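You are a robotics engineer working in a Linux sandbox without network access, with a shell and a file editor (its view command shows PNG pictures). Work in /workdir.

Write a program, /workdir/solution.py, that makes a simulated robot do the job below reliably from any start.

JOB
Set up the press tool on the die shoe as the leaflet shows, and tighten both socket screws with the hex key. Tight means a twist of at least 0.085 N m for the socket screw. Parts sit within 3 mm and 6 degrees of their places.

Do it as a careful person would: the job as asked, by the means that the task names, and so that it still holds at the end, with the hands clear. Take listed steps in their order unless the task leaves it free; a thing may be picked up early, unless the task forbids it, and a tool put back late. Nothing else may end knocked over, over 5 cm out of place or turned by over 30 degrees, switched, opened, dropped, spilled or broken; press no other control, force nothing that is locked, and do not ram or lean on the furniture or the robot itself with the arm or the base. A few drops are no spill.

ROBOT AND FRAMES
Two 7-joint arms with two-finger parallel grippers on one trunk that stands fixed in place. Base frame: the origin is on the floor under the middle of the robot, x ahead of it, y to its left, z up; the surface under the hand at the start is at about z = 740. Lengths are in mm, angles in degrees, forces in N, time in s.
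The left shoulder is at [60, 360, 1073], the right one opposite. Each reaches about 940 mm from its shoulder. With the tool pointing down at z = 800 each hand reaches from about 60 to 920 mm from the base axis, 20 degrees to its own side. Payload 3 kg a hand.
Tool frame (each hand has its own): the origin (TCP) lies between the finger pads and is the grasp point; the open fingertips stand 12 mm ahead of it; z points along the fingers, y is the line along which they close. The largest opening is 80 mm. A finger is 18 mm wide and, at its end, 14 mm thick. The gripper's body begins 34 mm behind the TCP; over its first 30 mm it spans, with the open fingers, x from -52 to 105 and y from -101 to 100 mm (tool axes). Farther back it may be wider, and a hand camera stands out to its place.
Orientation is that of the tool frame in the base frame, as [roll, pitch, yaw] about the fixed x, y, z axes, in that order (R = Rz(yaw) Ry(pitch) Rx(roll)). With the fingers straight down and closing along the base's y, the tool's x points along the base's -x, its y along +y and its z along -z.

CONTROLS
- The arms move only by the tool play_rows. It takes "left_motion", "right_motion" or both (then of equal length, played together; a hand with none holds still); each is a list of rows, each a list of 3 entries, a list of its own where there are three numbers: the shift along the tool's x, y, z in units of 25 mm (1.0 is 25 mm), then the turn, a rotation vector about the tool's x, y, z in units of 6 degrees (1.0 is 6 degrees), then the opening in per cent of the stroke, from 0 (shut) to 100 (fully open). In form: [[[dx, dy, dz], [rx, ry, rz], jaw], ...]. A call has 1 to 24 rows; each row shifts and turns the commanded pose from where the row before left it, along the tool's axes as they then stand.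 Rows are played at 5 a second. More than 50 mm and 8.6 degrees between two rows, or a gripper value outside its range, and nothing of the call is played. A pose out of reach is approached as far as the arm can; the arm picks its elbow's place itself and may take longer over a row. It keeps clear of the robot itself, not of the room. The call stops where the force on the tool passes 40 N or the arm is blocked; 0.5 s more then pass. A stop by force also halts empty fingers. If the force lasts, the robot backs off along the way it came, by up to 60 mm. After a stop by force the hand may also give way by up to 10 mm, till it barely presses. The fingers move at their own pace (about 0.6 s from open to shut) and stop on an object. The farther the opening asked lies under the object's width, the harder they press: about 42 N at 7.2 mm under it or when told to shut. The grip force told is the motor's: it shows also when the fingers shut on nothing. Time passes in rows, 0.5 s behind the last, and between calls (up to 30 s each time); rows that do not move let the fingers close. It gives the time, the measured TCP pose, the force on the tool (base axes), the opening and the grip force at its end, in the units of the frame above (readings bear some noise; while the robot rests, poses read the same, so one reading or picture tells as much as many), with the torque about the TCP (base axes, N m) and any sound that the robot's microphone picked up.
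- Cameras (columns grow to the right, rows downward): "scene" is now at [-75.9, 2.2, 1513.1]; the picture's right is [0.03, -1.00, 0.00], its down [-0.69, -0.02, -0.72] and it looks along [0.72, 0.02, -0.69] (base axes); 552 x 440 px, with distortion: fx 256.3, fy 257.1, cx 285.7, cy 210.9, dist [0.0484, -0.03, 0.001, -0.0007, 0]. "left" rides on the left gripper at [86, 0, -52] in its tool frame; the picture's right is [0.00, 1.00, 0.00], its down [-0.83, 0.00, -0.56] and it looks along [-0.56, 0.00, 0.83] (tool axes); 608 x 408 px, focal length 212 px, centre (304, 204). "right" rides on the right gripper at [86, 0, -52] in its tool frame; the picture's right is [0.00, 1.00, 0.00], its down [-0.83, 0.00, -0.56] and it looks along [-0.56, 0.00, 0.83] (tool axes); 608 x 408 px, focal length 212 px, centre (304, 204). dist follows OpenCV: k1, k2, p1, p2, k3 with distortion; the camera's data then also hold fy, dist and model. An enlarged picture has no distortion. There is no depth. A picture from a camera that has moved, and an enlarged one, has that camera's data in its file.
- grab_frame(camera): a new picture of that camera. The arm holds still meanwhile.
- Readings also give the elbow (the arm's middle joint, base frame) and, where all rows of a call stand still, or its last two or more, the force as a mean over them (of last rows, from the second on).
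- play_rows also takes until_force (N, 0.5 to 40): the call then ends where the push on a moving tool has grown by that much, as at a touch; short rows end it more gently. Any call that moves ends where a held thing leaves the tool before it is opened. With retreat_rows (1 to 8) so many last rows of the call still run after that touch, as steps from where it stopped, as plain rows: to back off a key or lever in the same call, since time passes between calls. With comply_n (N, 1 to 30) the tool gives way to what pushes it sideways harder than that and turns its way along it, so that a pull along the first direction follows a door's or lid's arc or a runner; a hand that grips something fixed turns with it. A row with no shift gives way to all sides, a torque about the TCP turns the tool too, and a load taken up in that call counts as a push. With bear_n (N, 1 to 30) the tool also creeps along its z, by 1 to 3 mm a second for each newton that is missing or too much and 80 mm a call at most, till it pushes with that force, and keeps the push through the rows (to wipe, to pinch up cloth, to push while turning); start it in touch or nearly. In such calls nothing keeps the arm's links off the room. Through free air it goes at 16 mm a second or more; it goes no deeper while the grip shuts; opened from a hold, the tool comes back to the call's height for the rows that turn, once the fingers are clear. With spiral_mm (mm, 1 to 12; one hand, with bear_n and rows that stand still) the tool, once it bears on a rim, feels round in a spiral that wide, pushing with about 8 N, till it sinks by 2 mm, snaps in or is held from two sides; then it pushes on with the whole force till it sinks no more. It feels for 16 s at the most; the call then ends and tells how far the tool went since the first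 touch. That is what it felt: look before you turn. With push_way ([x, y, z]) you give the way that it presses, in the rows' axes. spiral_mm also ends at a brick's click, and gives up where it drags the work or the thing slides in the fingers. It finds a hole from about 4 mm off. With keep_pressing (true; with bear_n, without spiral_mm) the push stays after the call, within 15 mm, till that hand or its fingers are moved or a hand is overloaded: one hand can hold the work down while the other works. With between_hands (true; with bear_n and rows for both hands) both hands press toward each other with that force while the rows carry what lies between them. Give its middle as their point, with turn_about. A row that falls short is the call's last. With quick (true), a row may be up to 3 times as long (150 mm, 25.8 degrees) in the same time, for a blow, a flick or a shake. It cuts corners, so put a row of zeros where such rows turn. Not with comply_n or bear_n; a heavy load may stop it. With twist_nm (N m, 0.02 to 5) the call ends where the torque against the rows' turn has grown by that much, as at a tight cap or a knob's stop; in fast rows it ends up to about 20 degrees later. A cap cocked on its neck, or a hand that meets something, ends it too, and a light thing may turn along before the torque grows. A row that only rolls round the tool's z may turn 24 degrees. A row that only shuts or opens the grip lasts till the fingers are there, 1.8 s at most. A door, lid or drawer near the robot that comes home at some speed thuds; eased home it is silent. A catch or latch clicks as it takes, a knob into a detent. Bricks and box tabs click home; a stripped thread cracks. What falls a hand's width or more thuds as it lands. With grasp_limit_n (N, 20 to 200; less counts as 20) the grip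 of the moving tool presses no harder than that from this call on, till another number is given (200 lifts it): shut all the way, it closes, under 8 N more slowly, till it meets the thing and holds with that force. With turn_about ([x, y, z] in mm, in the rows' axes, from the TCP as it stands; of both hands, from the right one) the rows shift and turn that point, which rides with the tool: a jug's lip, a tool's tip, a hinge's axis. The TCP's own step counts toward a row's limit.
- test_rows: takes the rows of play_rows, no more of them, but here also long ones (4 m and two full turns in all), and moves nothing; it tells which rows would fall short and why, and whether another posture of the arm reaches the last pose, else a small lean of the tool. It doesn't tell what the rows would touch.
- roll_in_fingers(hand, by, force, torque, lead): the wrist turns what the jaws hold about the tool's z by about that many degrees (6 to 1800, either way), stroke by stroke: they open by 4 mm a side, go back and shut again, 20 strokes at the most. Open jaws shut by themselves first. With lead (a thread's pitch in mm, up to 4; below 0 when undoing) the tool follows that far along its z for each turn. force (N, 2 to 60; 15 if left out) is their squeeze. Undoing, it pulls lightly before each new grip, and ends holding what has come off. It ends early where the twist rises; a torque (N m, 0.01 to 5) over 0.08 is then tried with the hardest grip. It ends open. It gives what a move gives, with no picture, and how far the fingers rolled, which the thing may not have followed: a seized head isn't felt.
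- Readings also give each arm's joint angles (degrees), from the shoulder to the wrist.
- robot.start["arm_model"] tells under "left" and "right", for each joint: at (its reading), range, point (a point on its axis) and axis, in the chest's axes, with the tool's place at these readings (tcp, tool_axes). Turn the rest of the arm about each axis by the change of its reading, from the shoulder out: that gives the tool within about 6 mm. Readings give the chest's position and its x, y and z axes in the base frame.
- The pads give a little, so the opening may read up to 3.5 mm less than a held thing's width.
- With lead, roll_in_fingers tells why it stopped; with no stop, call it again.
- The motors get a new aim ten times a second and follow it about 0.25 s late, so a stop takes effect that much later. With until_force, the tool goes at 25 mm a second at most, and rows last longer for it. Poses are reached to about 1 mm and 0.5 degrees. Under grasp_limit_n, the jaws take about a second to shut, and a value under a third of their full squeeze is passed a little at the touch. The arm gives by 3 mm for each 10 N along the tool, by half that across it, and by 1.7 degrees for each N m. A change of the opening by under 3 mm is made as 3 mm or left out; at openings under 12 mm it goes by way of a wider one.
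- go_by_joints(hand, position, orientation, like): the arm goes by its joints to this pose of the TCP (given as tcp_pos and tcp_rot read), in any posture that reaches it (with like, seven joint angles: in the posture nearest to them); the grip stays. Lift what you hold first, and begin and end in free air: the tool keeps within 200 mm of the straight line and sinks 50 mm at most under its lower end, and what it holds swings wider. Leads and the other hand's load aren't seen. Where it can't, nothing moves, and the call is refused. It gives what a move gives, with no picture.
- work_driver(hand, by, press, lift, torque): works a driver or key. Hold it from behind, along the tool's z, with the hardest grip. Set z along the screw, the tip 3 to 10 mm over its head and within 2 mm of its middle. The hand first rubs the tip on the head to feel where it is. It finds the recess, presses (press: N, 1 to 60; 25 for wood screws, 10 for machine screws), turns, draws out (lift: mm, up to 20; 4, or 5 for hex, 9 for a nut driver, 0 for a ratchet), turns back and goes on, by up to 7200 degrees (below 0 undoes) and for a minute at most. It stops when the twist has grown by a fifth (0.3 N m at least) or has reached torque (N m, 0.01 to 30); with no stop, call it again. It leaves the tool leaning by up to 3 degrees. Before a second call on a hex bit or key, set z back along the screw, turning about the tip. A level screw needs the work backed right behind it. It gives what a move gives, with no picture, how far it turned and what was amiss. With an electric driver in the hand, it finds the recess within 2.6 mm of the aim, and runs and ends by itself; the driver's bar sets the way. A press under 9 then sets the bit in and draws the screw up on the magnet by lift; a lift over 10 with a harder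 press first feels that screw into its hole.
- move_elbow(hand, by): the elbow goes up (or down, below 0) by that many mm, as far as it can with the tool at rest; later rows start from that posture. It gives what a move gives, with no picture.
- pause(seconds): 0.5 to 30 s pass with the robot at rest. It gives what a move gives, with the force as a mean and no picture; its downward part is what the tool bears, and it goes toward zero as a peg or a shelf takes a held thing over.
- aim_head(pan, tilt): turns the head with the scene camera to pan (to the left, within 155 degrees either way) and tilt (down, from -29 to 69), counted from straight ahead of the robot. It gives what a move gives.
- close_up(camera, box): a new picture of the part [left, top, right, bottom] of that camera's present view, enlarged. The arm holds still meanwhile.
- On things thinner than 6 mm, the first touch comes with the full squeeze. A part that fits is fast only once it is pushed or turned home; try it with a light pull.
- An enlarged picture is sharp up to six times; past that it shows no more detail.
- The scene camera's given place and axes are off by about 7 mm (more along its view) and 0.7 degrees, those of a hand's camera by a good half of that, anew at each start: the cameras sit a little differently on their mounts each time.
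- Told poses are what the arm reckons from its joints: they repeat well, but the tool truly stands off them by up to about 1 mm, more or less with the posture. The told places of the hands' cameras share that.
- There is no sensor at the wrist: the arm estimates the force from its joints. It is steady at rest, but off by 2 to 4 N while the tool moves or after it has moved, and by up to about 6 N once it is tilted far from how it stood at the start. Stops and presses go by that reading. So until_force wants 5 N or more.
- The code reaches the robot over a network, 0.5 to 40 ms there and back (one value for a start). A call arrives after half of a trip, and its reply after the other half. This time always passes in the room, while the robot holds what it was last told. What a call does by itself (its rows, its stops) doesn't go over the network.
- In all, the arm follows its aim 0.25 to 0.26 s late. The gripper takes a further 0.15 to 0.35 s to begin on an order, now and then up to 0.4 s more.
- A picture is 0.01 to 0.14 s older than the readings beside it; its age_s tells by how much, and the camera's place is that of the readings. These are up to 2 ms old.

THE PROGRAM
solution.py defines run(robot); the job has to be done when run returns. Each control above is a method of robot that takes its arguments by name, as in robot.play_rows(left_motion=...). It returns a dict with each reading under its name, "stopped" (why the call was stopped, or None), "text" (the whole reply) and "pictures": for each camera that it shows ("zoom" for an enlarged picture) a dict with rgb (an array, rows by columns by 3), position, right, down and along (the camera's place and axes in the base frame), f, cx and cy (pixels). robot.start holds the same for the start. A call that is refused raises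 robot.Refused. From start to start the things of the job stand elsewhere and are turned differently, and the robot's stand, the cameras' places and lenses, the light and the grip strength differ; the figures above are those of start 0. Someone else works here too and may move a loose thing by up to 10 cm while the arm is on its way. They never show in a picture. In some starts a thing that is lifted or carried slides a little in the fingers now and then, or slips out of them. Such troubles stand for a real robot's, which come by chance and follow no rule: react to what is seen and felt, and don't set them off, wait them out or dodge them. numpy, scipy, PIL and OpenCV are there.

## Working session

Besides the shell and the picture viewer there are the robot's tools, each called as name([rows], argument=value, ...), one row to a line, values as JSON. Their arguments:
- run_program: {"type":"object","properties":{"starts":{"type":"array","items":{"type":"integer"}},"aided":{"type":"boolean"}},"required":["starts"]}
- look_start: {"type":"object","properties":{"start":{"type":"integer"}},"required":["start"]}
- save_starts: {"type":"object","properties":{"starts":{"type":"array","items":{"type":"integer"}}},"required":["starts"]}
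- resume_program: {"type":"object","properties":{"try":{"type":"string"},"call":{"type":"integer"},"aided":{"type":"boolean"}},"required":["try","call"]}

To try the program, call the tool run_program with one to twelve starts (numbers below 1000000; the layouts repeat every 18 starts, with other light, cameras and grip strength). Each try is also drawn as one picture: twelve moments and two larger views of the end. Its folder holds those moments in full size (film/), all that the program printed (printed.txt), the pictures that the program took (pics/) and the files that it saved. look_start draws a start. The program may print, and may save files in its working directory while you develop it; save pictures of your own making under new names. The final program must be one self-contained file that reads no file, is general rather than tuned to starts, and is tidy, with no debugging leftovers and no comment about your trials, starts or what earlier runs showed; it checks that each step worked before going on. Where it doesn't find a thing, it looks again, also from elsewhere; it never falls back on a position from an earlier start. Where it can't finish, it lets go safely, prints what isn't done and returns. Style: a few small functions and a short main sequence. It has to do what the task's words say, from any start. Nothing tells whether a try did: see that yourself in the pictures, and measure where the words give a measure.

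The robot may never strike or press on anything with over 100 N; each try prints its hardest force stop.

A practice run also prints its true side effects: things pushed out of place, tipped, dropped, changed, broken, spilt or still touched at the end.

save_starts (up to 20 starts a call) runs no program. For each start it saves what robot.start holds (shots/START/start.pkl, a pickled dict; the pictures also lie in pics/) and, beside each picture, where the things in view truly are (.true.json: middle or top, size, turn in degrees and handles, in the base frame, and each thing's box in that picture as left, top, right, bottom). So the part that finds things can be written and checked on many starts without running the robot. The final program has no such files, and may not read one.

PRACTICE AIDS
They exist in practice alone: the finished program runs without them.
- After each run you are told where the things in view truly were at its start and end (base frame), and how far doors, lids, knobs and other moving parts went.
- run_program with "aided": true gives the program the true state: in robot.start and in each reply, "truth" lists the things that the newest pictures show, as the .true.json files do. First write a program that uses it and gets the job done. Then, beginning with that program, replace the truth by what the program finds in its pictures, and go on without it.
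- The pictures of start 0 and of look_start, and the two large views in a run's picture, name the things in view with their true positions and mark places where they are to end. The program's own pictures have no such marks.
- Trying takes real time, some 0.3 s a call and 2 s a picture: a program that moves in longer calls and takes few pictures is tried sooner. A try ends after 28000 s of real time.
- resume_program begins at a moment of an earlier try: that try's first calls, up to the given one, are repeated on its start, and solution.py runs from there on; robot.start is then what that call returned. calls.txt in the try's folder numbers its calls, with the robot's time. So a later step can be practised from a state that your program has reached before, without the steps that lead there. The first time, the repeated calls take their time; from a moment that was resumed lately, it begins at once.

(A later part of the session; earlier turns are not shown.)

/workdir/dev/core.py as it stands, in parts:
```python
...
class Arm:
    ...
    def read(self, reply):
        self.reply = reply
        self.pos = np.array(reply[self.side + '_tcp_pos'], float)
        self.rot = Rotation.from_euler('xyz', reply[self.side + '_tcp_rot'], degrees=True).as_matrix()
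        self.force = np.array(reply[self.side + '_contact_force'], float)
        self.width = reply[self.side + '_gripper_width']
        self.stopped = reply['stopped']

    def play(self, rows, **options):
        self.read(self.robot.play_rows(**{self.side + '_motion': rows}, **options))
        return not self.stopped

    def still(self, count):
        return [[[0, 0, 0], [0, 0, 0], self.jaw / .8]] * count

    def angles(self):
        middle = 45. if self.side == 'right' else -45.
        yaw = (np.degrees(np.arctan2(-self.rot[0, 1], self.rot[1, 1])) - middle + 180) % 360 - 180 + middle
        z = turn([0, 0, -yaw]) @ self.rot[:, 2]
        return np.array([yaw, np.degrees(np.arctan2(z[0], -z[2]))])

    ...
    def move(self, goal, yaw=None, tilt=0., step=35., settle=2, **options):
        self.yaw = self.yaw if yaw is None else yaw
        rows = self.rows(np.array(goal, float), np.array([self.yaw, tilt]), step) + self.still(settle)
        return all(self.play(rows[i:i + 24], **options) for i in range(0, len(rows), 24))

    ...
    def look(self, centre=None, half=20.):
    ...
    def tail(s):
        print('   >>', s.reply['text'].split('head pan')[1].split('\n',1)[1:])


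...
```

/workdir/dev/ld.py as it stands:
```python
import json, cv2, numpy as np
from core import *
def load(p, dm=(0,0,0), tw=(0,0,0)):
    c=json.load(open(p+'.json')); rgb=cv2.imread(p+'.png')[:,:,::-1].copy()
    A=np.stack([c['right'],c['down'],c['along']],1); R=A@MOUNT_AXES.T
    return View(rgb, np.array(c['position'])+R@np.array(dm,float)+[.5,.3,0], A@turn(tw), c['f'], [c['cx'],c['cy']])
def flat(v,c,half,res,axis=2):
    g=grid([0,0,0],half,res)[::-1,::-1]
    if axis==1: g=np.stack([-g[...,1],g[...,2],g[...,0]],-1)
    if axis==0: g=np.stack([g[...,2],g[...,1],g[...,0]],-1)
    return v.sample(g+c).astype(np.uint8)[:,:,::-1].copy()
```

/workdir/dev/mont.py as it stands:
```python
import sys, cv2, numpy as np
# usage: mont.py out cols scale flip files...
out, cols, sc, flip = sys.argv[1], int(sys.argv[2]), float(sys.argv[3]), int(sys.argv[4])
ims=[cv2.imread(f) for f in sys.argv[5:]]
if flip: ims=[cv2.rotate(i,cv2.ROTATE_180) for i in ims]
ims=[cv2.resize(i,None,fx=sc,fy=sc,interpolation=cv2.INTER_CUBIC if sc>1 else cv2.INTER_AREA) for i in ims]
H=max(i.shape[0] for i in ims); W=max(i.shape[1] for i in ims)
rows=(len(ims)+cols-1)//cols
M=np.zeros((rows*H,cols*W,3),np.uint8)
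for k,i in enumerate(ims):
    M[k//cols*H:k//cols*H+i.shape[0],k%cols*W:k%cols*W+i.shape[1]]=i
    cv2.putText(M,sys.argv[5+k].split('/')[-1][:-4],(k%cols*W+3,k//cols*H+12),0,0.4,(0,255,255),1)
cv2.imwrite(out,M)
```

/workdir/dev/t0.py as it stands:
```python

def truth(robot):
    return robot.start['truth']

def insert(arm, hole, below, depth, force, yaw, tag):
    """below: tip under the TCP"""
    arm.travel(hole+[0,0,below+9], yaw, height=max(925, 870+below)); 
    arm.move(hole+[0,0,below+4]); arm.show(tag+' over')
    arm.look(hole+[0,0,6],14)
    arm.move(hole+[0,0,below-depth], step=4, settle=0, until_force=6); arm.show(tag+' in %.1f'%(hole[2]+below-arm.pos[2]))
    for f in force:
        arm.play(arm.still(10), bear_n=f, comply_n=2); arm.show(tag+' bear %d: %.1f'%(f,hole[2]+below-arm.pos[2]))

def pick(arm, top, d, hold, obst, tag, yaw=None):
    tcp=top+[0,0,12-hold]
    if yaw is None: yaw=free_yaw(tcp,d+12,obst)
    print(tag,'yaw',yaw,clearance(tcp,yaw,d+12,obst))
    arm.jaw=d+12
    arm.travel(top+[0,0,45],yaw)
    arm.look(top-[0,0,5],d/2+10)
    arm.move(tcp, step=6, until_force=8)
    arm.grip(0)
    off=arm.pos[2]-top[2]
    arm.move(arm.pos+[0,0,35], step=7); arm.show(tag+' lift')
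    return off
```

resume_program(try="runs/011_start1", call=309)

```text
start 1: the program ran to its end; ended at 634 s after 52 calls; force stops 0; side effects: die key is still touched; picture: runs/012_start1/film.png
truly, at the start (base frame, mm): large die button middle [703.0, -201.0, 778.0], turned -107.0 degrees; large punch middle [611.0, -258.0, 771.0], turned -90.0 degrees; small die button middle [659.0, -207.0, 778.0], turned 1.0 degrees; small punch middle [611.0, -148.0, 771.0], turned -90.0 degrees; small die button middle [520.0, -241.0, 778.0], turned -94.0 degrees; small punch middle [611.0, -203.0, 771.0], turned -90.0 degrees; guide pillar middle [767.0, -203.0, 800.0], turned -90.0 degrees; gauge pin middle [533.0, -313.0, 764.0], turned -90.0 degrees; die spring middle [543.0, -190.0, 781.0], turned -88.0 degrees; guide pillar middle [767.0, -258.0, 800.0], turned -90.0 degrees; gauge pin middle [611.0, -313.0, 764.0], turned -90.0 degrees; die spring middle [651.0, -282.0, 781.0], turned 3.0 degrees; stripper plate middle [653.0, 260.0, 764.0], turned -90.0 degrees; punch plate middle [568.0, 260.0, 767.0], turned -90.0 degrees; shank plate middle [738.0, 260.0, 778.0], turned -90.0 degrees; socket screw middle [689.0, -258.0, 766.0], turned -90.0 degrees
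truly, at the end (base frame, mm): large die button middle [749.0, -241.0, 778.0], turned -171.0 degrees; large punch middle [688.0, 20.0, 806.0], turned -100.0 degrees; small punch middle [687.0, 46.0, 806.0], turned -89.0 degrees; small punch middle [688.0, -6.0, 806.0], turned -91.0 degrees; guide pillar middle [688.0, 78.0, 800.0], turned -89.0 degrees; guide pillar middle [688.0, -38.0, 800.0], turned -91.0 degrees; gauge pin middle [728.0, 65.0, 773.0], turned -83.0 degrees; stripper plate middle [688.0, 20.0, 781.0], turned -90.0 degrees; punch plate middle [688.0, 20.0, 818.0], turned -90.0 degrees; shank plate middle [688.0, 21.0, 848.0], turned -90.0 degrees; socket screw middle [688.0, 61.0, 835.0], turned 19.0 degrees; socket screw middle [688.0, -21.0, 836.0], turned -150.0 degrees; t-handle hex key middle [685.0, 62.0, 907.0], turned -56.0 degrees; spindle washer middle [538.0, 460.0, 763.0], turned -90.0 degrees; wing nut middle [593.0, 495.0, 762.0], turned -90.0 degrees; pin cap middle [648.0, 452.0, 758.0], turned -90.0 degrees
screw yaw 170 11.255138350457585
screw lift p 688.5 -258.0 821.1 r 179.9 0.0 -10.0 F 1.8 -0.1 -1.6 w 8.4 
screw over p 688.2 61.9 878.4 r 179.7 -0.3 -89.9 F 0.7 -0.8 -0.7 w 8.4 
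screw in 19.2 p 687.8 61.1 855.8 r -179.8 0.0 -90.3 F 0.5 -1.5 1.1 w 8.4 STOP
screw bear 5: 19.2 p 687.9 61.1 855.8 r -179.7 0.0 -90.3 F -0.8 -2.5 4.3 w 8.4 
screw yaw 150 7.9999999999999964
screw lift p 688.6 -312.8 821.1 r 179.8 0.0 -29.9 F 1.0 -0.2 -1.9 w 9.0 
screw over p 688.4 -20.3 879.3 r -179.9 -0.2 -89.9 F 0.5 -0.2 -1.2 w 9.0 
screw in 1.2 p 688.5 -20.9 874.3 r -179.9 -0.2 -89.9 F 1.1 -0.8 -0.7 w 9.0 STOP
screw bear 5: 17.1 p 688.6 -20.7 858.4 r 179.7 -0.2 -89.9 F -1.4 -1.3 3.9 w 9.0 
key p 766.7 -313.0 842.1 r 179.9 0.0 -180.0 F -0.6 -0.1 1.0 w 16.0 
lift p 766.9 -313.1 882.1 r 179.9 0.0 -180.0 F 0.3 0.1 -2.1 w 16.0 
over p 687.9 61.1 956.2 r -179.8 0.0 179.9 F 0.7 0.4 0.5 w 16.0 
driven p 685.4 62.8 953.0 r -179.7 0.2 123.8 F 0.3 0.5 -2.9 w 16.0 
   >> ['turned: 251.0']
634.1
```

```bash
cd /workdir; D=$(ls -d runs/* | tail -1); echo $D; tail -4 $D/calls.txt; python3 dev/mont.py pics/m.png 4 0.7 1 $(ls $D/pics/*.png | tail -8)
```

```text
runs/012_start1
358 574.9 s play_rows
359 575.0 s close_up
360 634.1 s work_driver
361 634.2 s close_up
```

View /workdir/pics/m.png

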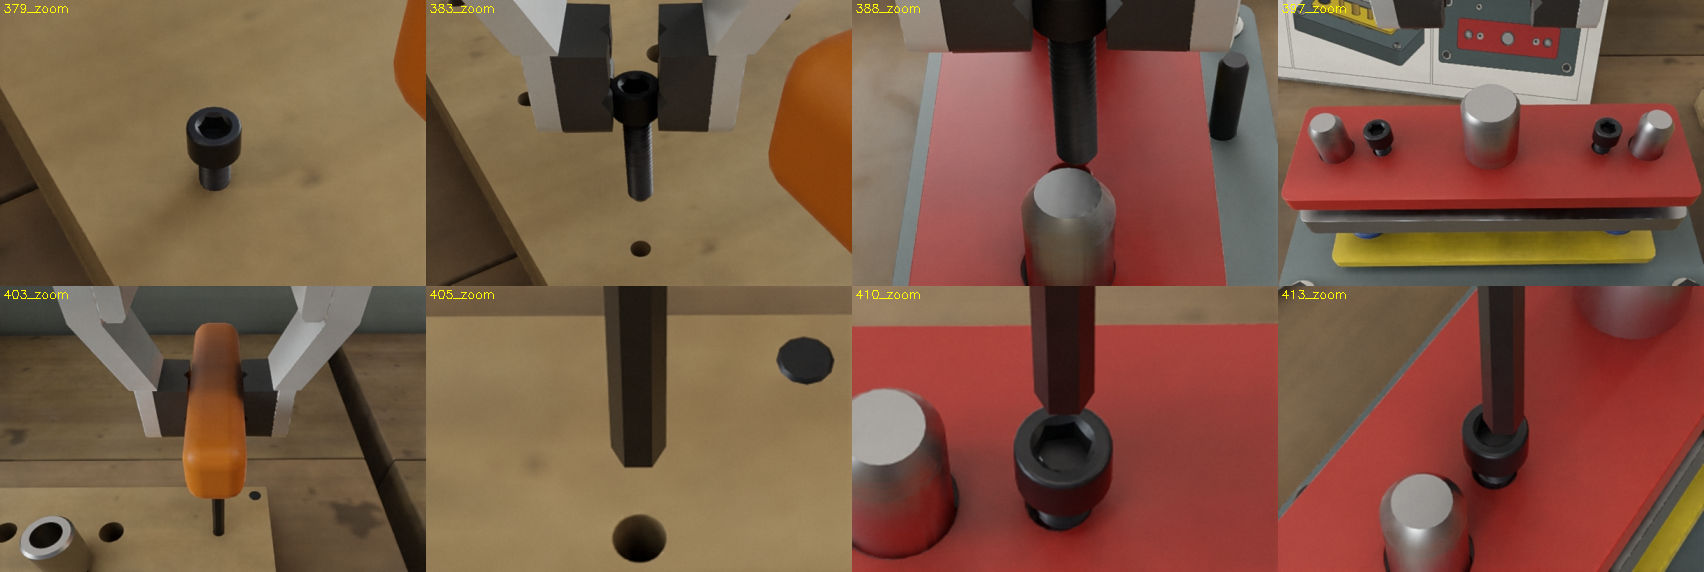

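```bash
cd /workdir
python3 - <<'E'
s=open('dev/t2.py').read()
s=s[:s.index("    key=[[")]
s+='''    R.jaw=0
    def sh(t): print(t,'p',*R.pos,'ang',R.angles(),'F',*R.force,'T',*R.reply['right_ft_torque'],R.width,(R.stopped or '')[25:90])
    R.move(R.pos-[0,0,14],step=3,settle=0,until_force=5); sh('touch')
    R.look(S+[0,41,82],10)
    R.play(R.still(4),bear_n=6); sh('bear')
    for i in range(8):
        R.play([[[0,0,0],[0,0,5/6],0]]*3,bear_n=6); sh('turn')
    R.look(S+[0,41,82],10)
    R.move(R.pos+[0,0,8],R.angles()[0],step=3); sh('up')
    R.look(S+[0,41,82],10)
'''
open('dev/t5.py','w').write(s)
E
cat dev/core.py dev/t0.py dev/t5.py > solution.py
```

```text
(no output)
```

resume_program(try="runs/012_start1", call=359)

```text
start 1: the program ran to its end; ended at 589 s after 14 calls; force stops 1, the hardest at 40 N; side effects: die key is still touched; picture: runs/013_start1/film.png
truly, at the start (base frame, mm): large die button middle [703.0, -201.0, 778.0], turned -107.0 degrees; large punch middle [611.0, -258.0, 771.0], turned -90.0 degrees; small die button middle [659.0, -207.0, 778.0], turned 1.0 degrees; small punch middle [611.0, -148.0, 771.0], turned -90.0 degrees; small die button middle [520.0, -241.0, 778.0], turned -94.0 degrees; small punch middle [611.0, -203.0, 771.0], turned -90.0 degrees; guide pillar middle [767.0, -203.0, 800.0], turned -90.0 degrees; gauge pin middle [533.0, -313.0, 764.0], turned -90.0 degrees; die spring middle [543.0, -190.0, 781.0], turned -88.0 degrees; guide pillar middle [767.0, -258.0, 800.0], turned -90.0 degrees; gauge pin middle [611.0, -313.0, 764.0], turned -90.0 degrees; die spring middle [651.0, -282.0, 781.0], turned 3.0 degrees; stripper plate middle [653.0, 260.0, 764.0], turned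 -90.0 degrees; punch plate middle [568.0, 260.0, 767.0], turned -90.0 degrees; shank plate middle [738.0, 260.0, 778.0], turned -90.0 degrees; socket screw middle [689.0, -258.0, 766.0], turned -90.0 degrees
truly, at the end (base frame, mm): large die button middle [749.0, -241.0, 778.0], turned -171.0 degrees; guide pillar middle [688.0, 79.0, 800.0], turned -89.0 degrees; gauge pin middle [728.0, -25.0, 773.0], turned -89.0 degrees; guide pillar middle [688.0, -37.0, 800.0], turned -91.0 degrees; gauge pin middle [728.0, 65.0, 773.0], turned -83.0 degrees; stripper plate middle [688.0, 20.0, 781.0], turned -90.0 degrees; punch plate middle [688.0, 21.0, 818.0], turned -91.0 degrees; shank plate middle [688.0, 21.0, 848.0], turned -90.0 degrees; socket screw middle [688.0, 62.0, 836.0], turned 73.0 degrees; socket screw middle [687.0, -20.0, 836.0], turned -150.0 degrees; t-handle hex key middle [689.0, 59.0, 908.0], turned -110.0 degrees; spindle washer middle [538.0, 460.0, 763.0], turned -90.0 degrees; wing nut middle [593.0, 495.0, 762.0], turned -90.0 degrees; pin cap middle [648.0, 452.0, 758.0], turned -90.0 degrees; press tool leaflet middle [916.0, 148.0, 873.0], turned -99.0 degrees; pin cap middle [648.0, 495.0, 758.0], turned -90.0 degrees
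touch p 687.6 61.4 944.6 ang [-0.1 -0. ] F 0.4 -0.4 0.6 T -0.02 0.07 0.17 16.0 and): the force on the tool changed by as much as was asked; the 
bear p 687.6 61.4 944.5 ang [-0.1 -0. ] F 0.0 -0.9 5.5 T -0.05 0.12 0.17 16.0 
turn p 687.7 60.9 944.5 ang [-15.3   0. ] F -1.4 -0.1 5.8 T -0.13 0.22 0.14 16.0 
turn p 687.6 60.9 944.4 ang [-30.1  -0. ] F -1.2 -2.0 5.3 T 0.06 0.16 0.07 16.0 
turn p 688.1 60.9 944.4 ang [-45.   -0.3] F -0.7 -0.5 6.5 T -0.02 -0.06 0.05 16.0 
turn p 688.3 61.0 944.1 ang [-60.2  -0.1] F 0.3 -0.5 4.9 T -0.06 0.22 0.0 16.0 
turn p 688.0 60.9 944.1 ang [-75.2  -0.1] F -1.0 -0.2 5.1 T -0.1 0.06 0.15 16.0 
turn p 688.6 60.5 944.0 ang [-90.   -0.4] F -0.2 -0.1 5.9 T -0.18 0.26 0.02 16.0 
turn p 688.4 61.0 943.9 ang [-105.   -0.] F -0.7 -0.7 3.8 T 0.05 -0.15 0.09 16.0 
turn p 688.5 57.6 941.9 ang [-110.09   -0.5 ] F 0.1 -2.0 -1.3 T 0.04 0.14 0.08 16.0 and): the force on the tool passed its limit at 40 N (the reading
up p 688.5 57.7 950.7 ang [-110.1   -0.4] F 0.2 -1.4 -2.1 T 0.16 0.06 0.03 16.0
```

```bash
cd /workdir; D=$(ls -d runs/* | tail -1); echo $D; tail -1 $D/calls.txt; python3 dev/mont.py pics/m.png 3 0.6 1 $(ls $D/pics/*.png | tail -3)
```

```text
runs/013_start1
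373 588.7 s close_up
```

View /workdir/pics/m.png

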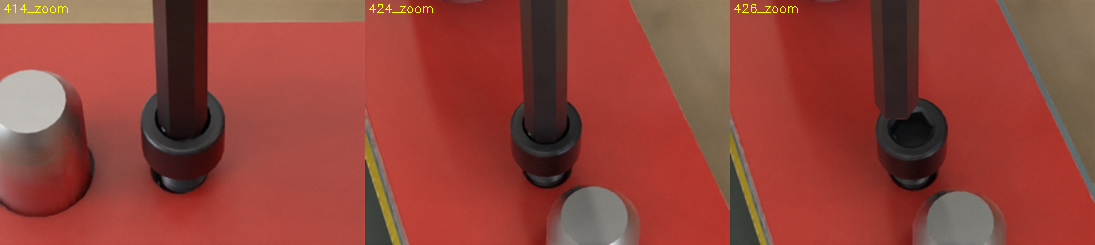

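```bash
cd /workdir; python3 - <<'E'
s=open('dev/t2.py').read()
s=s[:s.index("    key=[[")]
s+='''    R.jaw=0
    def sh(t): print(t,'p',*R.pos,'yaw %.1f'%R.angles()[0],'q7',R.reply['right_joint angles'][6],'F',*R.force,'Tz',R.reply['right_ft_torque'][2],R.width,(R.stopped or '')[25:80])
    P=R.pos.copy(); P[:2]=687.7,61.2
    for k in range(7):
        R.move(P,200); R.move(P-[0,0,4])
        R.move(P-[0,0,20],step=3,settle=0,until_force=5); sh('touch')
        ok=R.play([[[0,0,0],[0,0,12/6],0]]*20,bear_n=5,twist_nm=.2); sh('turn')
        if not ok: break
        R.move(R.pos+[0,0,8],R.angles()[0],step=3)
    R.tail()
    R.look(S+[0,41,78],10)
    for i in range(12):
        R.play([[[0,0,0],[0,0,2.5/6],0]]*2+R.still(3),bear_n=5); sh('more'); 
        if 'sound' in R.reply['text'] or 'crack' in R.reply['text']: R.tail()
    R.look(S+[0,41,78],10)
'''
open('dev/t5.py','w').write(s)
E
cat dev/core.py dev/t0.py dev/t5.py > solution.py
```

```text
(no output)
```

resume_program(try="runs/012_start1", call=359)

```text
start 1: the program ran to its end; ended at 714 s after 56 calls; force stops 0; side effects: die key is still touched; picture: runs/014_start1/film.png
truly, at the start (base frame, mm): large die button middle [703.0, -201.0, 778.0], turned -107.0 degrees; large punch middle [611.0, -258.0, 771.0], turned -90.0 degrees; small die button middle [659.0, -207.0, 778.0], turned 1.0 degrees; small punch middle [611.0, -148.0, 771.0], turned -90.0 degrees; small die button middle [520.0, -241.0, 778.0], turned -94.0 degrees; small punch middle [611.0, -203.0, 771.0], turned -90.0 degrees; guide pillar middle [767.0, -203.0, 800.0], turned -90.0 degrees; gauge pin middle [533.0, -313.0, 764.0], turned -90.0 degrees; die spring middle [543.0, -190.0, 781.0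], turned -88.0 degrees; guide pillar middle [767.0, -258.0, 800.0], turned -90.0 degrees; gauge pin middle [611.0, -313.0, 764.0], turned -90.0 degrees; die spring middle [651.0, -282.0, 781.0], turned 3.0 degrees; stripper plate middle [653.0, 260.0, 764.0], turned -90.0 degrees; punch plate middle [568.0, 260.0, 767.0], turned -90.0 degrees; shank plate middle [738.0, 260.0, 778.0], turned -90.0 degrees; socket screw middle [689.0, -258.0, 766.0], turned -90.0 degrees
truly, at the end (base frame, mm): guide pillar middle [688.0, 78.0, 800.0], turned -90.0 degrees; gauge pin middle [728.0, -25.0, 773.0], turned -89.0 degrees; die spring middle [689.0, 79.0, 798.0], turned -87.0 degrees; gauge pin middle [728.0, 65.0, 773.0], turned -83.0 degrees; stripper plate middle [688.0, 20.0, 781.0], turned -90.0 degrees; punch plate middle [688.0, 20.0, 818.0], turned -91.0 degrees; shank plate middle [688.0, 20.0, 848.0], turned -91.0 degrees; socket screw middle [689.0, 61.0, 831.0], turned -94.0 degrees; t-handle hex key middle [688.0, 61.0, 894.0], turned -100.0 degrees; spindle washer middle [538.0, 460.0, 763.0], turned -90.0 degrees; wing nut middle [593.0, 495.0, 762.0], turned -90.0 degrees; pin cap middle [648.0, 452.0, 758.0], turned -90.0 degrees; press tool leaflet middle [916.0, 148.0, 873.0], turned -99.0 degrees; pin cap middle [648.0, 495.0, 758.0], turned -90.0 degrees; spindle bush middle [538.0, 530.0, 756.0], turned -90.0 degrees; pin cap middle [648.0, 538.0, 758.0], turned -90.0 degrees
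touch p 687.3 61.7 948.3 yaw 200.2 q7 -153.7 F 1.0 -0.5 1.6 Tz 0.19 16.0 and): the force on the tool changed by as much as was a
turn p 687.8 61.8 943.9 yaw -40.0 q7 72.8 F -0.4 -2.1 4.2 Tz 0.13 16.0 
touch p 688.2 60.8 943.8 yaw 199.9 q7 -153.9 F 1.9 -0.2 1.5 Tz 0.16 16.0 and): the force on the tool changed by as much as was a
turn p 687.5 60.9 943.1 yaw -40.1 q7 72.2 F -0.1 -1.6 5.0 Tz -0.01 16.0 
touch p 687.7 61.1 943.2 yaw 200.0 q7 -154.1 F 1.2 -0.5 0.5 Tz 0.25 16.0 and): the force on the tool changed by as much as was a
turn p 687.8 60.8 942.4 yaw -40.4 q7 72.2 F -0.2 -1.3 5.7 Tz 0.06 16.0 
touch p 687.6 61.4 942.5 yaw 199.8 q7 -154.0 F 2.0 -2.0 1.4 Tz 0.12 16.0 and): the force on the tool changed by as much as was a
turn p 688.1 61.5 941.7 yaw -40.6 q7 72.4 F -0.3 -1.7 3.5 Tz 0.06 16.0 
touch p 688.0 61.4 941.8 yaw 200.2 q7 -154.6 F 0.8 -0.5 0.3 Tz 0.18 16.0 and): the force on the tool changed by as much as was a
turn p 687.9 60.9 941.0 yaw -39.9 q7 71.7 F 1.4 -2.8 4.2 Tz 0.02 16.0 
touch p 687.2 61.6 941.4 yaw 199.8 q7 -154.1 F 1.0 -1.5 0.6 Tz 0.27 16.0 and): the force on the tool changed by as much as was a
turn p 687.9 61.4 940.4 yaw -40.2 q7 71.9 F -0.6 -1.0 4.0 Tz 0.09 16.0 
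touch p 687.8 61.4 940.4 yaw 200.6 q7 -155.0 F 0.4 -1.2 0.7 Tz 0.13 16.0 and): the force on the tool changed by as much as was a
turn p 687.5 61.6 939.7 yaw -39.6 q7 71.3 F -1.8 -2.6 5.8 Tz 0.11 16.0 
   >> []
more p 687.9 61.0 939.6 yaw -44.6 q7 75.9 F -0.7 -1.6 5.3 Tz 0.15 16.0 
more p 688.2 61.1 939.5 yaw -49.6 q7 80.5 F -0.6 -1.1 4.5 Tz 0.08 16.0 
more p 688.4 61.0 939.5 yaw -54.5 q7 85.1 F -0.1 -0.2 4.7 Tz 0.22 16.0 
more p 688.2 61.2 939.5 yaw -59.5 q7 89.9 F 0.4 -2.1 4.7 Tz 0.17 16.0 
more p 688.4 61.2 939.5 yaw -64.8 q7 94.8 F -0.5 -0.9 4.6 Tz 0.07 16.0 
more p 688.0 61.2 939.5 yaw -69.9 q7 99.7 F 0.7 -2.0 4.1 Tz 0.18 16.0 
more p 688.2 61.4 939.4 yaw -74.5 q7 104.0 F -0.1 -1.9 5.1 Tz 0.11 16.0 
more p 688.4 61.4 939.4 yaw -79.8 q7 109.1 F -1.2 -2.0 4.0 Tz 0.08 16.0 
more p 688.4 61.5 939.6 yaw -85.0 q7 113.9 F -0.7 -0.4 4.6 Tz 0.13 16.0 
more p 688.4 61.4 939.1 yaw -89.7 q7 118.3 F 1.0 -2.0 3.0 Tz 0.05 16.0 
more p 688.6 61.2 938.9 yaw -94.7 q7 119.9 F 0.3 -0.9 4.7 Tz 0.0 16.0 
more p 688.7 60.8 938.8 yaw -99.8 q7 119.9 F 2.1 -0.6 5.6 Tz 0.07 16.0
```

```bash
cd /workdir; D=$(ls -d runs/* | tail -1); echo $D; tail -1 $D/calls.txt; python3 dev/mont.py pics/m.png 3 0.6 1 $(ls $D/pics/*.png | tail -2)
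```

```text
runs/014_start1
415 713.6 s close_up
```

View /workdir/pics/m.png

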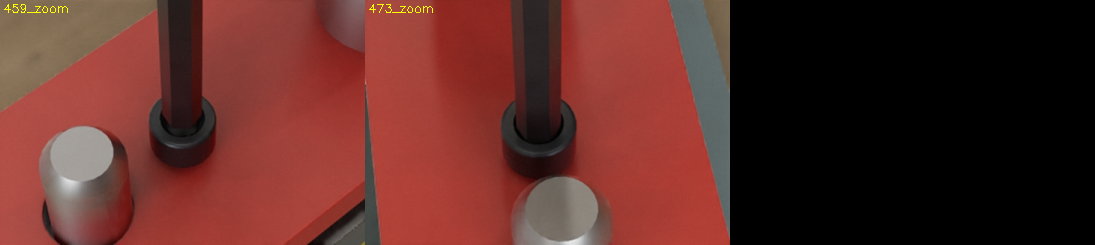

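```bash
cd /workdir
python3 - <<'E'
s=open('dev/t2.py').read()
s=s[:s.index("    key=[[")]
s+='''    R.jaw=0
    def sh(t): print(t,'z',R.pos[2],'yaw %.1f'%R.angles()[0],'Tz',R.reply['right_ft_torque'][2],R.width,(R.stopped or '')[25:80])
    P=R.pos.copy(); P[:2]=687.7,61.2; P[2]=950
    R.move(P,-100); R.move(P,200)
    R.move(P-[0,0,20],step=3,settle=0,until_force=5); sh('touch')
    for i in range(24):
        R.play([[[0,0,0],[0,0,5/6],0]]*2+R.still(3),bear_n=5); sh('more'); 
        if 'sound' in R.reply['text'] or 'crack' in R.reply['text']: R.tail()
    R.look(S+[0,41,78],10)
'''
open('dev/t5.py','w').write(s)
E
cat dev/core.py dev/t0.py dev/t5.py > solution.py
```

```text
(no output)
```

resume_program(try="runs/014_start1", call=415)

```text
start 1: the program ran to its end; ended at 763 s after 29 calls; force stops 0; side effects: die key is still touched; picture: runs/015_start1/film.png
truly, at the start (base frame, mm): large die button middle [703.0, -201.0, 778.0], turned -107.0 degrees; large punch middle [611.0, -258.0, 771.0], turned -90.0 degrees; small die button middle [659.0, -207.0, 778.0], turned 1.0 degrees; small punch middle [611.0, -148.0, 771.0], turned -90.0 degrees; small die button middle [520.0, -241.0, 778.0], turned -94.0 degrees; small punch middle [611.0, -203.0, 771.0], turned -90.0 degrees; guide pillar middle [767.0, -203.0, 800.0], turned -90.0 degrees; gauge pin middle [533.0, -313.0, 764.0], turned -90.0 degrees; die spring middle [543.0, -190.0, 781.0], turned -88.0 degrees; guide pillar middle [767.0, -258.0, 800.0], turned -90.0 degrees; gauge pin middle [611.0, -313.0, 764.0], turned -90.0 degrees; die spring middle [651.0, -282.0, 781.0], turned 3.0 degrees; stripper plate middle [653.0, 260.0, 764.0], turned -90.0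 degrees; punch plate middle [568.0, 260.0, 767.0], turned -90.0 degrees; shank plate middle [738.0, 260.0, 778.0], turned -90.0 degrees; socket screw middle [689.0, -258.0, 766.0], turned -90.0 degrees
truly, at the end (base frame, mm): large die button middle [749.0, -241.0, 778.0], turned -171.0 degrees; guide pillar middle [688.0, 78.0, 800.0], turned -90.0 degrees; guide pillar middle [688.0, -38.0, 800.0], turned -92.0 degrees; stripper plate middle [688.0, 20.0, 780.0], turned -90.0 degrees; punch plate middle [688.0, 20.0, 818.0], turned -90.0 degrees; shank plate middle [688.0, 20.0, 848.0], turned -90.0 degrees; socket screw middle [688.0, 61.0, 830.0], turned 26.0 degrees; socket screw middle [688.0, -21.0, 836.0], turned -150.0 degrees; t-handle hex key middle [688.0, 61.0, 893.0], turned -40.0 degrees; spindle washer middle [538.0, 460.0, 763.0], turned -90.0 degrees; wing nut middle [593.0, 495.0, 762.0], turned -90.0 degrees; pin cap middle [648.0, 452.0, 758.0], turned -90.0 degrees; press tool leaflet middle [916.0, 148.0, 873.0], turned -99.0 degrees; pin cap middle [648.0, 495.0, 758.0], turned -90.0 degrees; spindle bush middle [538.0, 530.0, 756.0], turned -90.0 degrees; pin cap middle [648.0, 538.0, 758.0], turned -90.0 degrees
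touch z 939.0 yaw 200.3 Tz 0.12 16.0 and): the force on the tool changed by as much as was a
more z 939.0 yaw 190.2 Tz 0.19 16.0 
more z 938.9 yaw 180.3 Tz 0.07 16.0 
more z 938.9 yaw 170.0 Tz 0.02 16.0 
more z 938.9 yaw 160.2 Tz 0.06 16.0 
more z 938.8 yaw 150.3 Tz 0.06 16.0 
more z 938.8 yaw 140.3 Tz 0.06 16.0 
more z 938.7 yaw 130.0 Tz 0.01 16.0 
more z 938.7 yaw 119.9 Tz -0.01 16.0 
more z 938.7 yaw 110.2 Tz 0.13 16.0 
more z 938.6 yaw 100.0 Tz 0.12 16.0 
more z 938.6 yaw 90.0 Tz 0.13 16.0 
more z 938.6 yaw 80.3 Tz 0.15 16.0 
more z 938.5 yaw 70.1 Tz 0.07 16.0 
more z 938.5 yaw 60.0 Tz 0.13 16.0 
more z 938.5 yaw 49.9 Tz 0.12 16.0 
more z 938.3 yaw 40.2 Tz 0.01 16.0 
more z 938.3 yaw 30.2 Tz -0.03 16.0 
more z 938.3 yaw 20.3 Tz 0.1 16.0 
more z 938.2 yaw 10.1 Tz 0.04 16.0 
more z 938.2 yaw -0.1 Tz 0.0 16.0 
more z 938.2 yaw -9.9 Tz 0.08 16.0 
more z 938.1 yaw -19.9 Tz 0.09 16.0 
more z 938.1 yaw -30.1 Tz 0.07 16.0 
more z 938.1 yaw -40.0 Tz 0.08 16.0
```

```bash
cd /workdir; tail -1 runs/015_start1/calls.txt; python3 - <<'E'
s=open('dev/t2.py').read()
s=s[:s.index("    key=[[")]
s+='''    R.jaw=0
    def sh(t): print(t,'z',R.pos[2],'yaw %.1f'%R.angles()[0],'Tz',R.reply['right_ft_torque'][2],R.width,(R.stopped or '')[25:80])
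    P=R.pos.copy(); P[:2]=687.7,61.2; P[2]=950
    for k in range(3):
        R.move(P,R.angles()[0]); R.move(P,200)
        R.move(P-[0,0,20],step=3,settle=0,until_force=5); sh('touch'); o=[]
        for i in range(24):
            R.play([[[0,0,0],[0,0,5/6],0]]*2+R.still(3),bear_n=5); o.append((R.pos[2],R.reply['right_ft_torque'][2],R.width))
            if 'sound' in R.reply['text'] or 'crack' in R.reply['text'] or R.stopped: print(i); R.tail()
        for row in np.array(o).T: print(*row)
        R.look(S+[0,41,78],10)
'''
open('dev/t5.py','w').write(s)
E
cat dev/core.py dev/t0.py dev/t5.py > solution.py
```

```text
444 763.0 s close_up
```

resume_program(try="runs/015_start1", call=444)

```text
start 1: the program ran to its end; ended at 907 s after 87 calls; force stops 0; side effects: die key is still touched; picture: runs/016_start1/film.png
truly, at the start (base frame, mm): large die button middle [703.0, -201.0, 778.0], turned -107.0 degrees; large punch middle [611.0, -258.0, 771.0], turned -90.0 degrees; small die button middle [659.0, -207.0, 778.0], turned 1.0 degrees; small punch middle [611.0, -148.0, 771.0], turned -90.0 degrees; small die button middle [520.0, -241.0, 778.0], turned -94.0 degrees; small punch middle [611.0, -203.0, 771.0], turned -90.0 degrees; guide pillar middle [767.0, -203.0, 800.0], turned -90.0 degrees; gauge pin middle [533.0, -313.0, 764.0], turned -90.0 degrees; die spring middle [543.0, -190.0, 781.0], turned -88.0 degrees; guide pillar middle [767.0, -258.0, 800.0], turned -90.0 degrees; gauge pin middle [611.0, -313.0, 764.0], turned -90.0 degrees; die spring middle [651.0, -282.0, 781.0], turned 3.0 degrees; stripper plate middle [653.0, 260.0, 764.0], turned -90.0 degrees; punch plate middle [568.0, 260.0, 767.0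], turned -90.0 degrees; shank plate middle [738.0, 260.0, 778.0], turned -90.0 degrees; socket screw middle [689.0, -258.0, 766.0], turned -90.0 degrees
truly, at the end (base frame, mm): large die button middle [749.0, -241.0, 778.0], turned -171.0 degrees; guide pillar middle [689.0, 79.0, 800.0], turned -92.0 degrees; guide pillar middle [687.0, -37.0, 800.0], turned -102.0 degrees; stripper plate middle [688.0, 20.0, 781.0], turned -91.0 degrees; punch plate middle [688.0, 21.0, 818.0], turned -92.0 degrees; shank plate middle [688.0, 23.0, 853.0], turned -92.0 degrees; socket screw middle [690.0, 62.0, 829.0], turned -73.0 degrees; socket screw middle [683.0, -18.0, 843.0], turned -134.0 degrees; t-handle hex key middle [691.0, 62.0, 892.0], turned -23.0 degrees; spindle washer middle [538.0, 460.0, 763.0], turned -90.0 degrees; wing nut middle [593.0, 495.0, 762.0], turned -90.0 degrees; pin cap middle [648.0, 452.0, 758.0], turned -90.0 degrees; press tool leaflet middle [916.0, 148.0, 873.0], turned -99.0 degrees; pin cap middle [648.0, 495.0, 758.0], turned -90.0 degrees; spindle bush middle [538.0, 530.0, 756.0], turned -90.0 degrees; pin cap middle [648.0, 538.0, 758.0], turned -90.0 degrees
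touch z 938.1 yaw 200.4 Tz 0.14 16.0 and): the force on the tool changed by as much as was a
938.1 938.1 938.0 938.0 938.0 938.0 937.9 937.9 937.8 937.8 937.8 937.7 937.7 937.7 937.6 937.6 937.6 937.5 937.5 937.5 937.4 937.4 937.4 937.3
0.06 0.15 0.09 0.04 0.14 0.15 0.09 0.0 0.09 0.05 0.02 0.14 0.11 0.09 0.08 0.09 0.18 0.09 0.02 0.07 0.16 0.22 0.14 0.05
16.0 16.0 16.0 16.0 16.0 16.0 16.0 16.0 16.0 16.0 16.0 16.0 16.0 16.0 16.0 16.0 16.0 16.0 16.0 16.0 16.0 16.0 16.0 16.0
touch z 937.2 yaw 199.8 Tz 0.16 16.0 and): the force on the tool changed by as much as was a
937.2 937.1 937.1 937.1 937.0 937.0 937.0 936.9 936.9 936.9 936.8 936.8 936.8 936.7 936.7 936.7 936.7 936.7 936.7 936.7 936.7 936.7 936.6 936.4
0.18 0.19 0.15 0.13 0.1 0.14 0.22 0.2 0.14 0.11 0.28 0.17 0.13 0.05 0.09 0.14 0.29 0.21 0.19 0.31 0.18 0.46 1.01 1.22
16.0 16.0 16.0 16.0 16.0 16.0 16.0 16.0 16.0 16.0 16.0 16.0 16.0 16.0 16.0 16.0 16.0 16.0 16.0 16.0 16.0 16.0 17.6 20.7
touch z 941.0 yaw 199.2 Tz 0.16 16.0 and): the force on the tool changed by as much as was a
940.9 940.9 940.9 940.9 940.9 940.9 940.9 940.9 940.9 940.9 940.9 940.9 940.9 940.9 940.8 940.8 939.5 939.6 939.7 939.5 937.1 937.2 937.3 937.0
0.21 0.18 0.05 0.13 0.14 0.21 0.1 0.18 0.0 0.04 0.06 0.08 0.06 -0.08 0.0 0.09 0.05 0.16 0.03 0.1 0.12 0.49 0.95 1.26
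16.0 16.0 16.0 16.0 16.0 16.0 16.0 16.0 16.0 16.0 16.0 16.0 16.0 16.0 16.0 16.0 16.0 16.0 16.0 16.0 16.0 16.0 17.4 20.4
```

```bash
cd /workdir; D=$(ls -d runs/* | tail -1); echo $D; tail -1 $D/calls.txt; python3 dev/mont.py pics/m.png 3 0.6 1 $(ls $D/pics/*.png | tail -3)
```

```text
runs/016_start1
531 907.1 s close_up
```

View /workdir/pics/m.png

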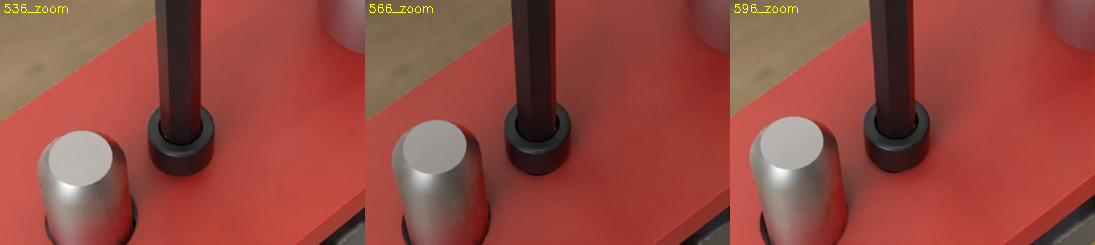

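```bash
cd /workdir
cd dev; python3 - <<'E'
from ld import *
dm=(2.93,-1.36,-1.06); tw=(-0.2115,-0.2483,0.567); P='../runs/011_start1/pics/'
S=np.array([688,20.1,768.])
ims=[flat(load(P+'355_zoom',dm,tw),np.array([689,-263,776.]),[11,8],.04,1), flat(load(P+'337_zoom',dm,tw),np.array([688-22.4,20,836.]),[11,8],.04,0)]
for i in ims:
    i[25::50,:,0]=255
import glob
v=load('../runs/016_start1/pics/536_zoom',dm,tw); ims.append(cv2.resize(v.rgb[::-1,::-1,::-1],(821,551)))
cv2.imwrite('../pics/m.png',np.hstack(ims))
fs=sorted(glob.glob('../runs/016_start1/film/*.png')); print(fs); ims=[cv2.imread(f) for f in fs]
cr=[cv2.resize(i[165:235,275:355],None,fx=3.5,fy=3.5,interpolation=cv2.INTER_CUBIC) for i in ims]
cv2.imwrite('../pics/m2.png',np.vstack([np.hstack(cr[:6]),np.hstack(cr[6:])]))
E
```

```text
['../runs/016_start1/film/00_714s.png', '../runs/016_start1/film/01_714s.png', '../runs/016_start1/film/02_752s.png', '../runs/016_start1/film/03_752s.png', '../runs/016_start1/film/04_793s.png', '../runs/016_start1/film/05_793s.png', '../runs/016_start1/film/06_834s.png', '../runs/016_start1/film/07_834s.png', '../runs/016_start1/film/08_879s.png', '../runs/016_start1/film/09_879s.png', '../runs/016_start1/film/10_907s.png', '../runs/016_start1/film/11_907s.png']
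```

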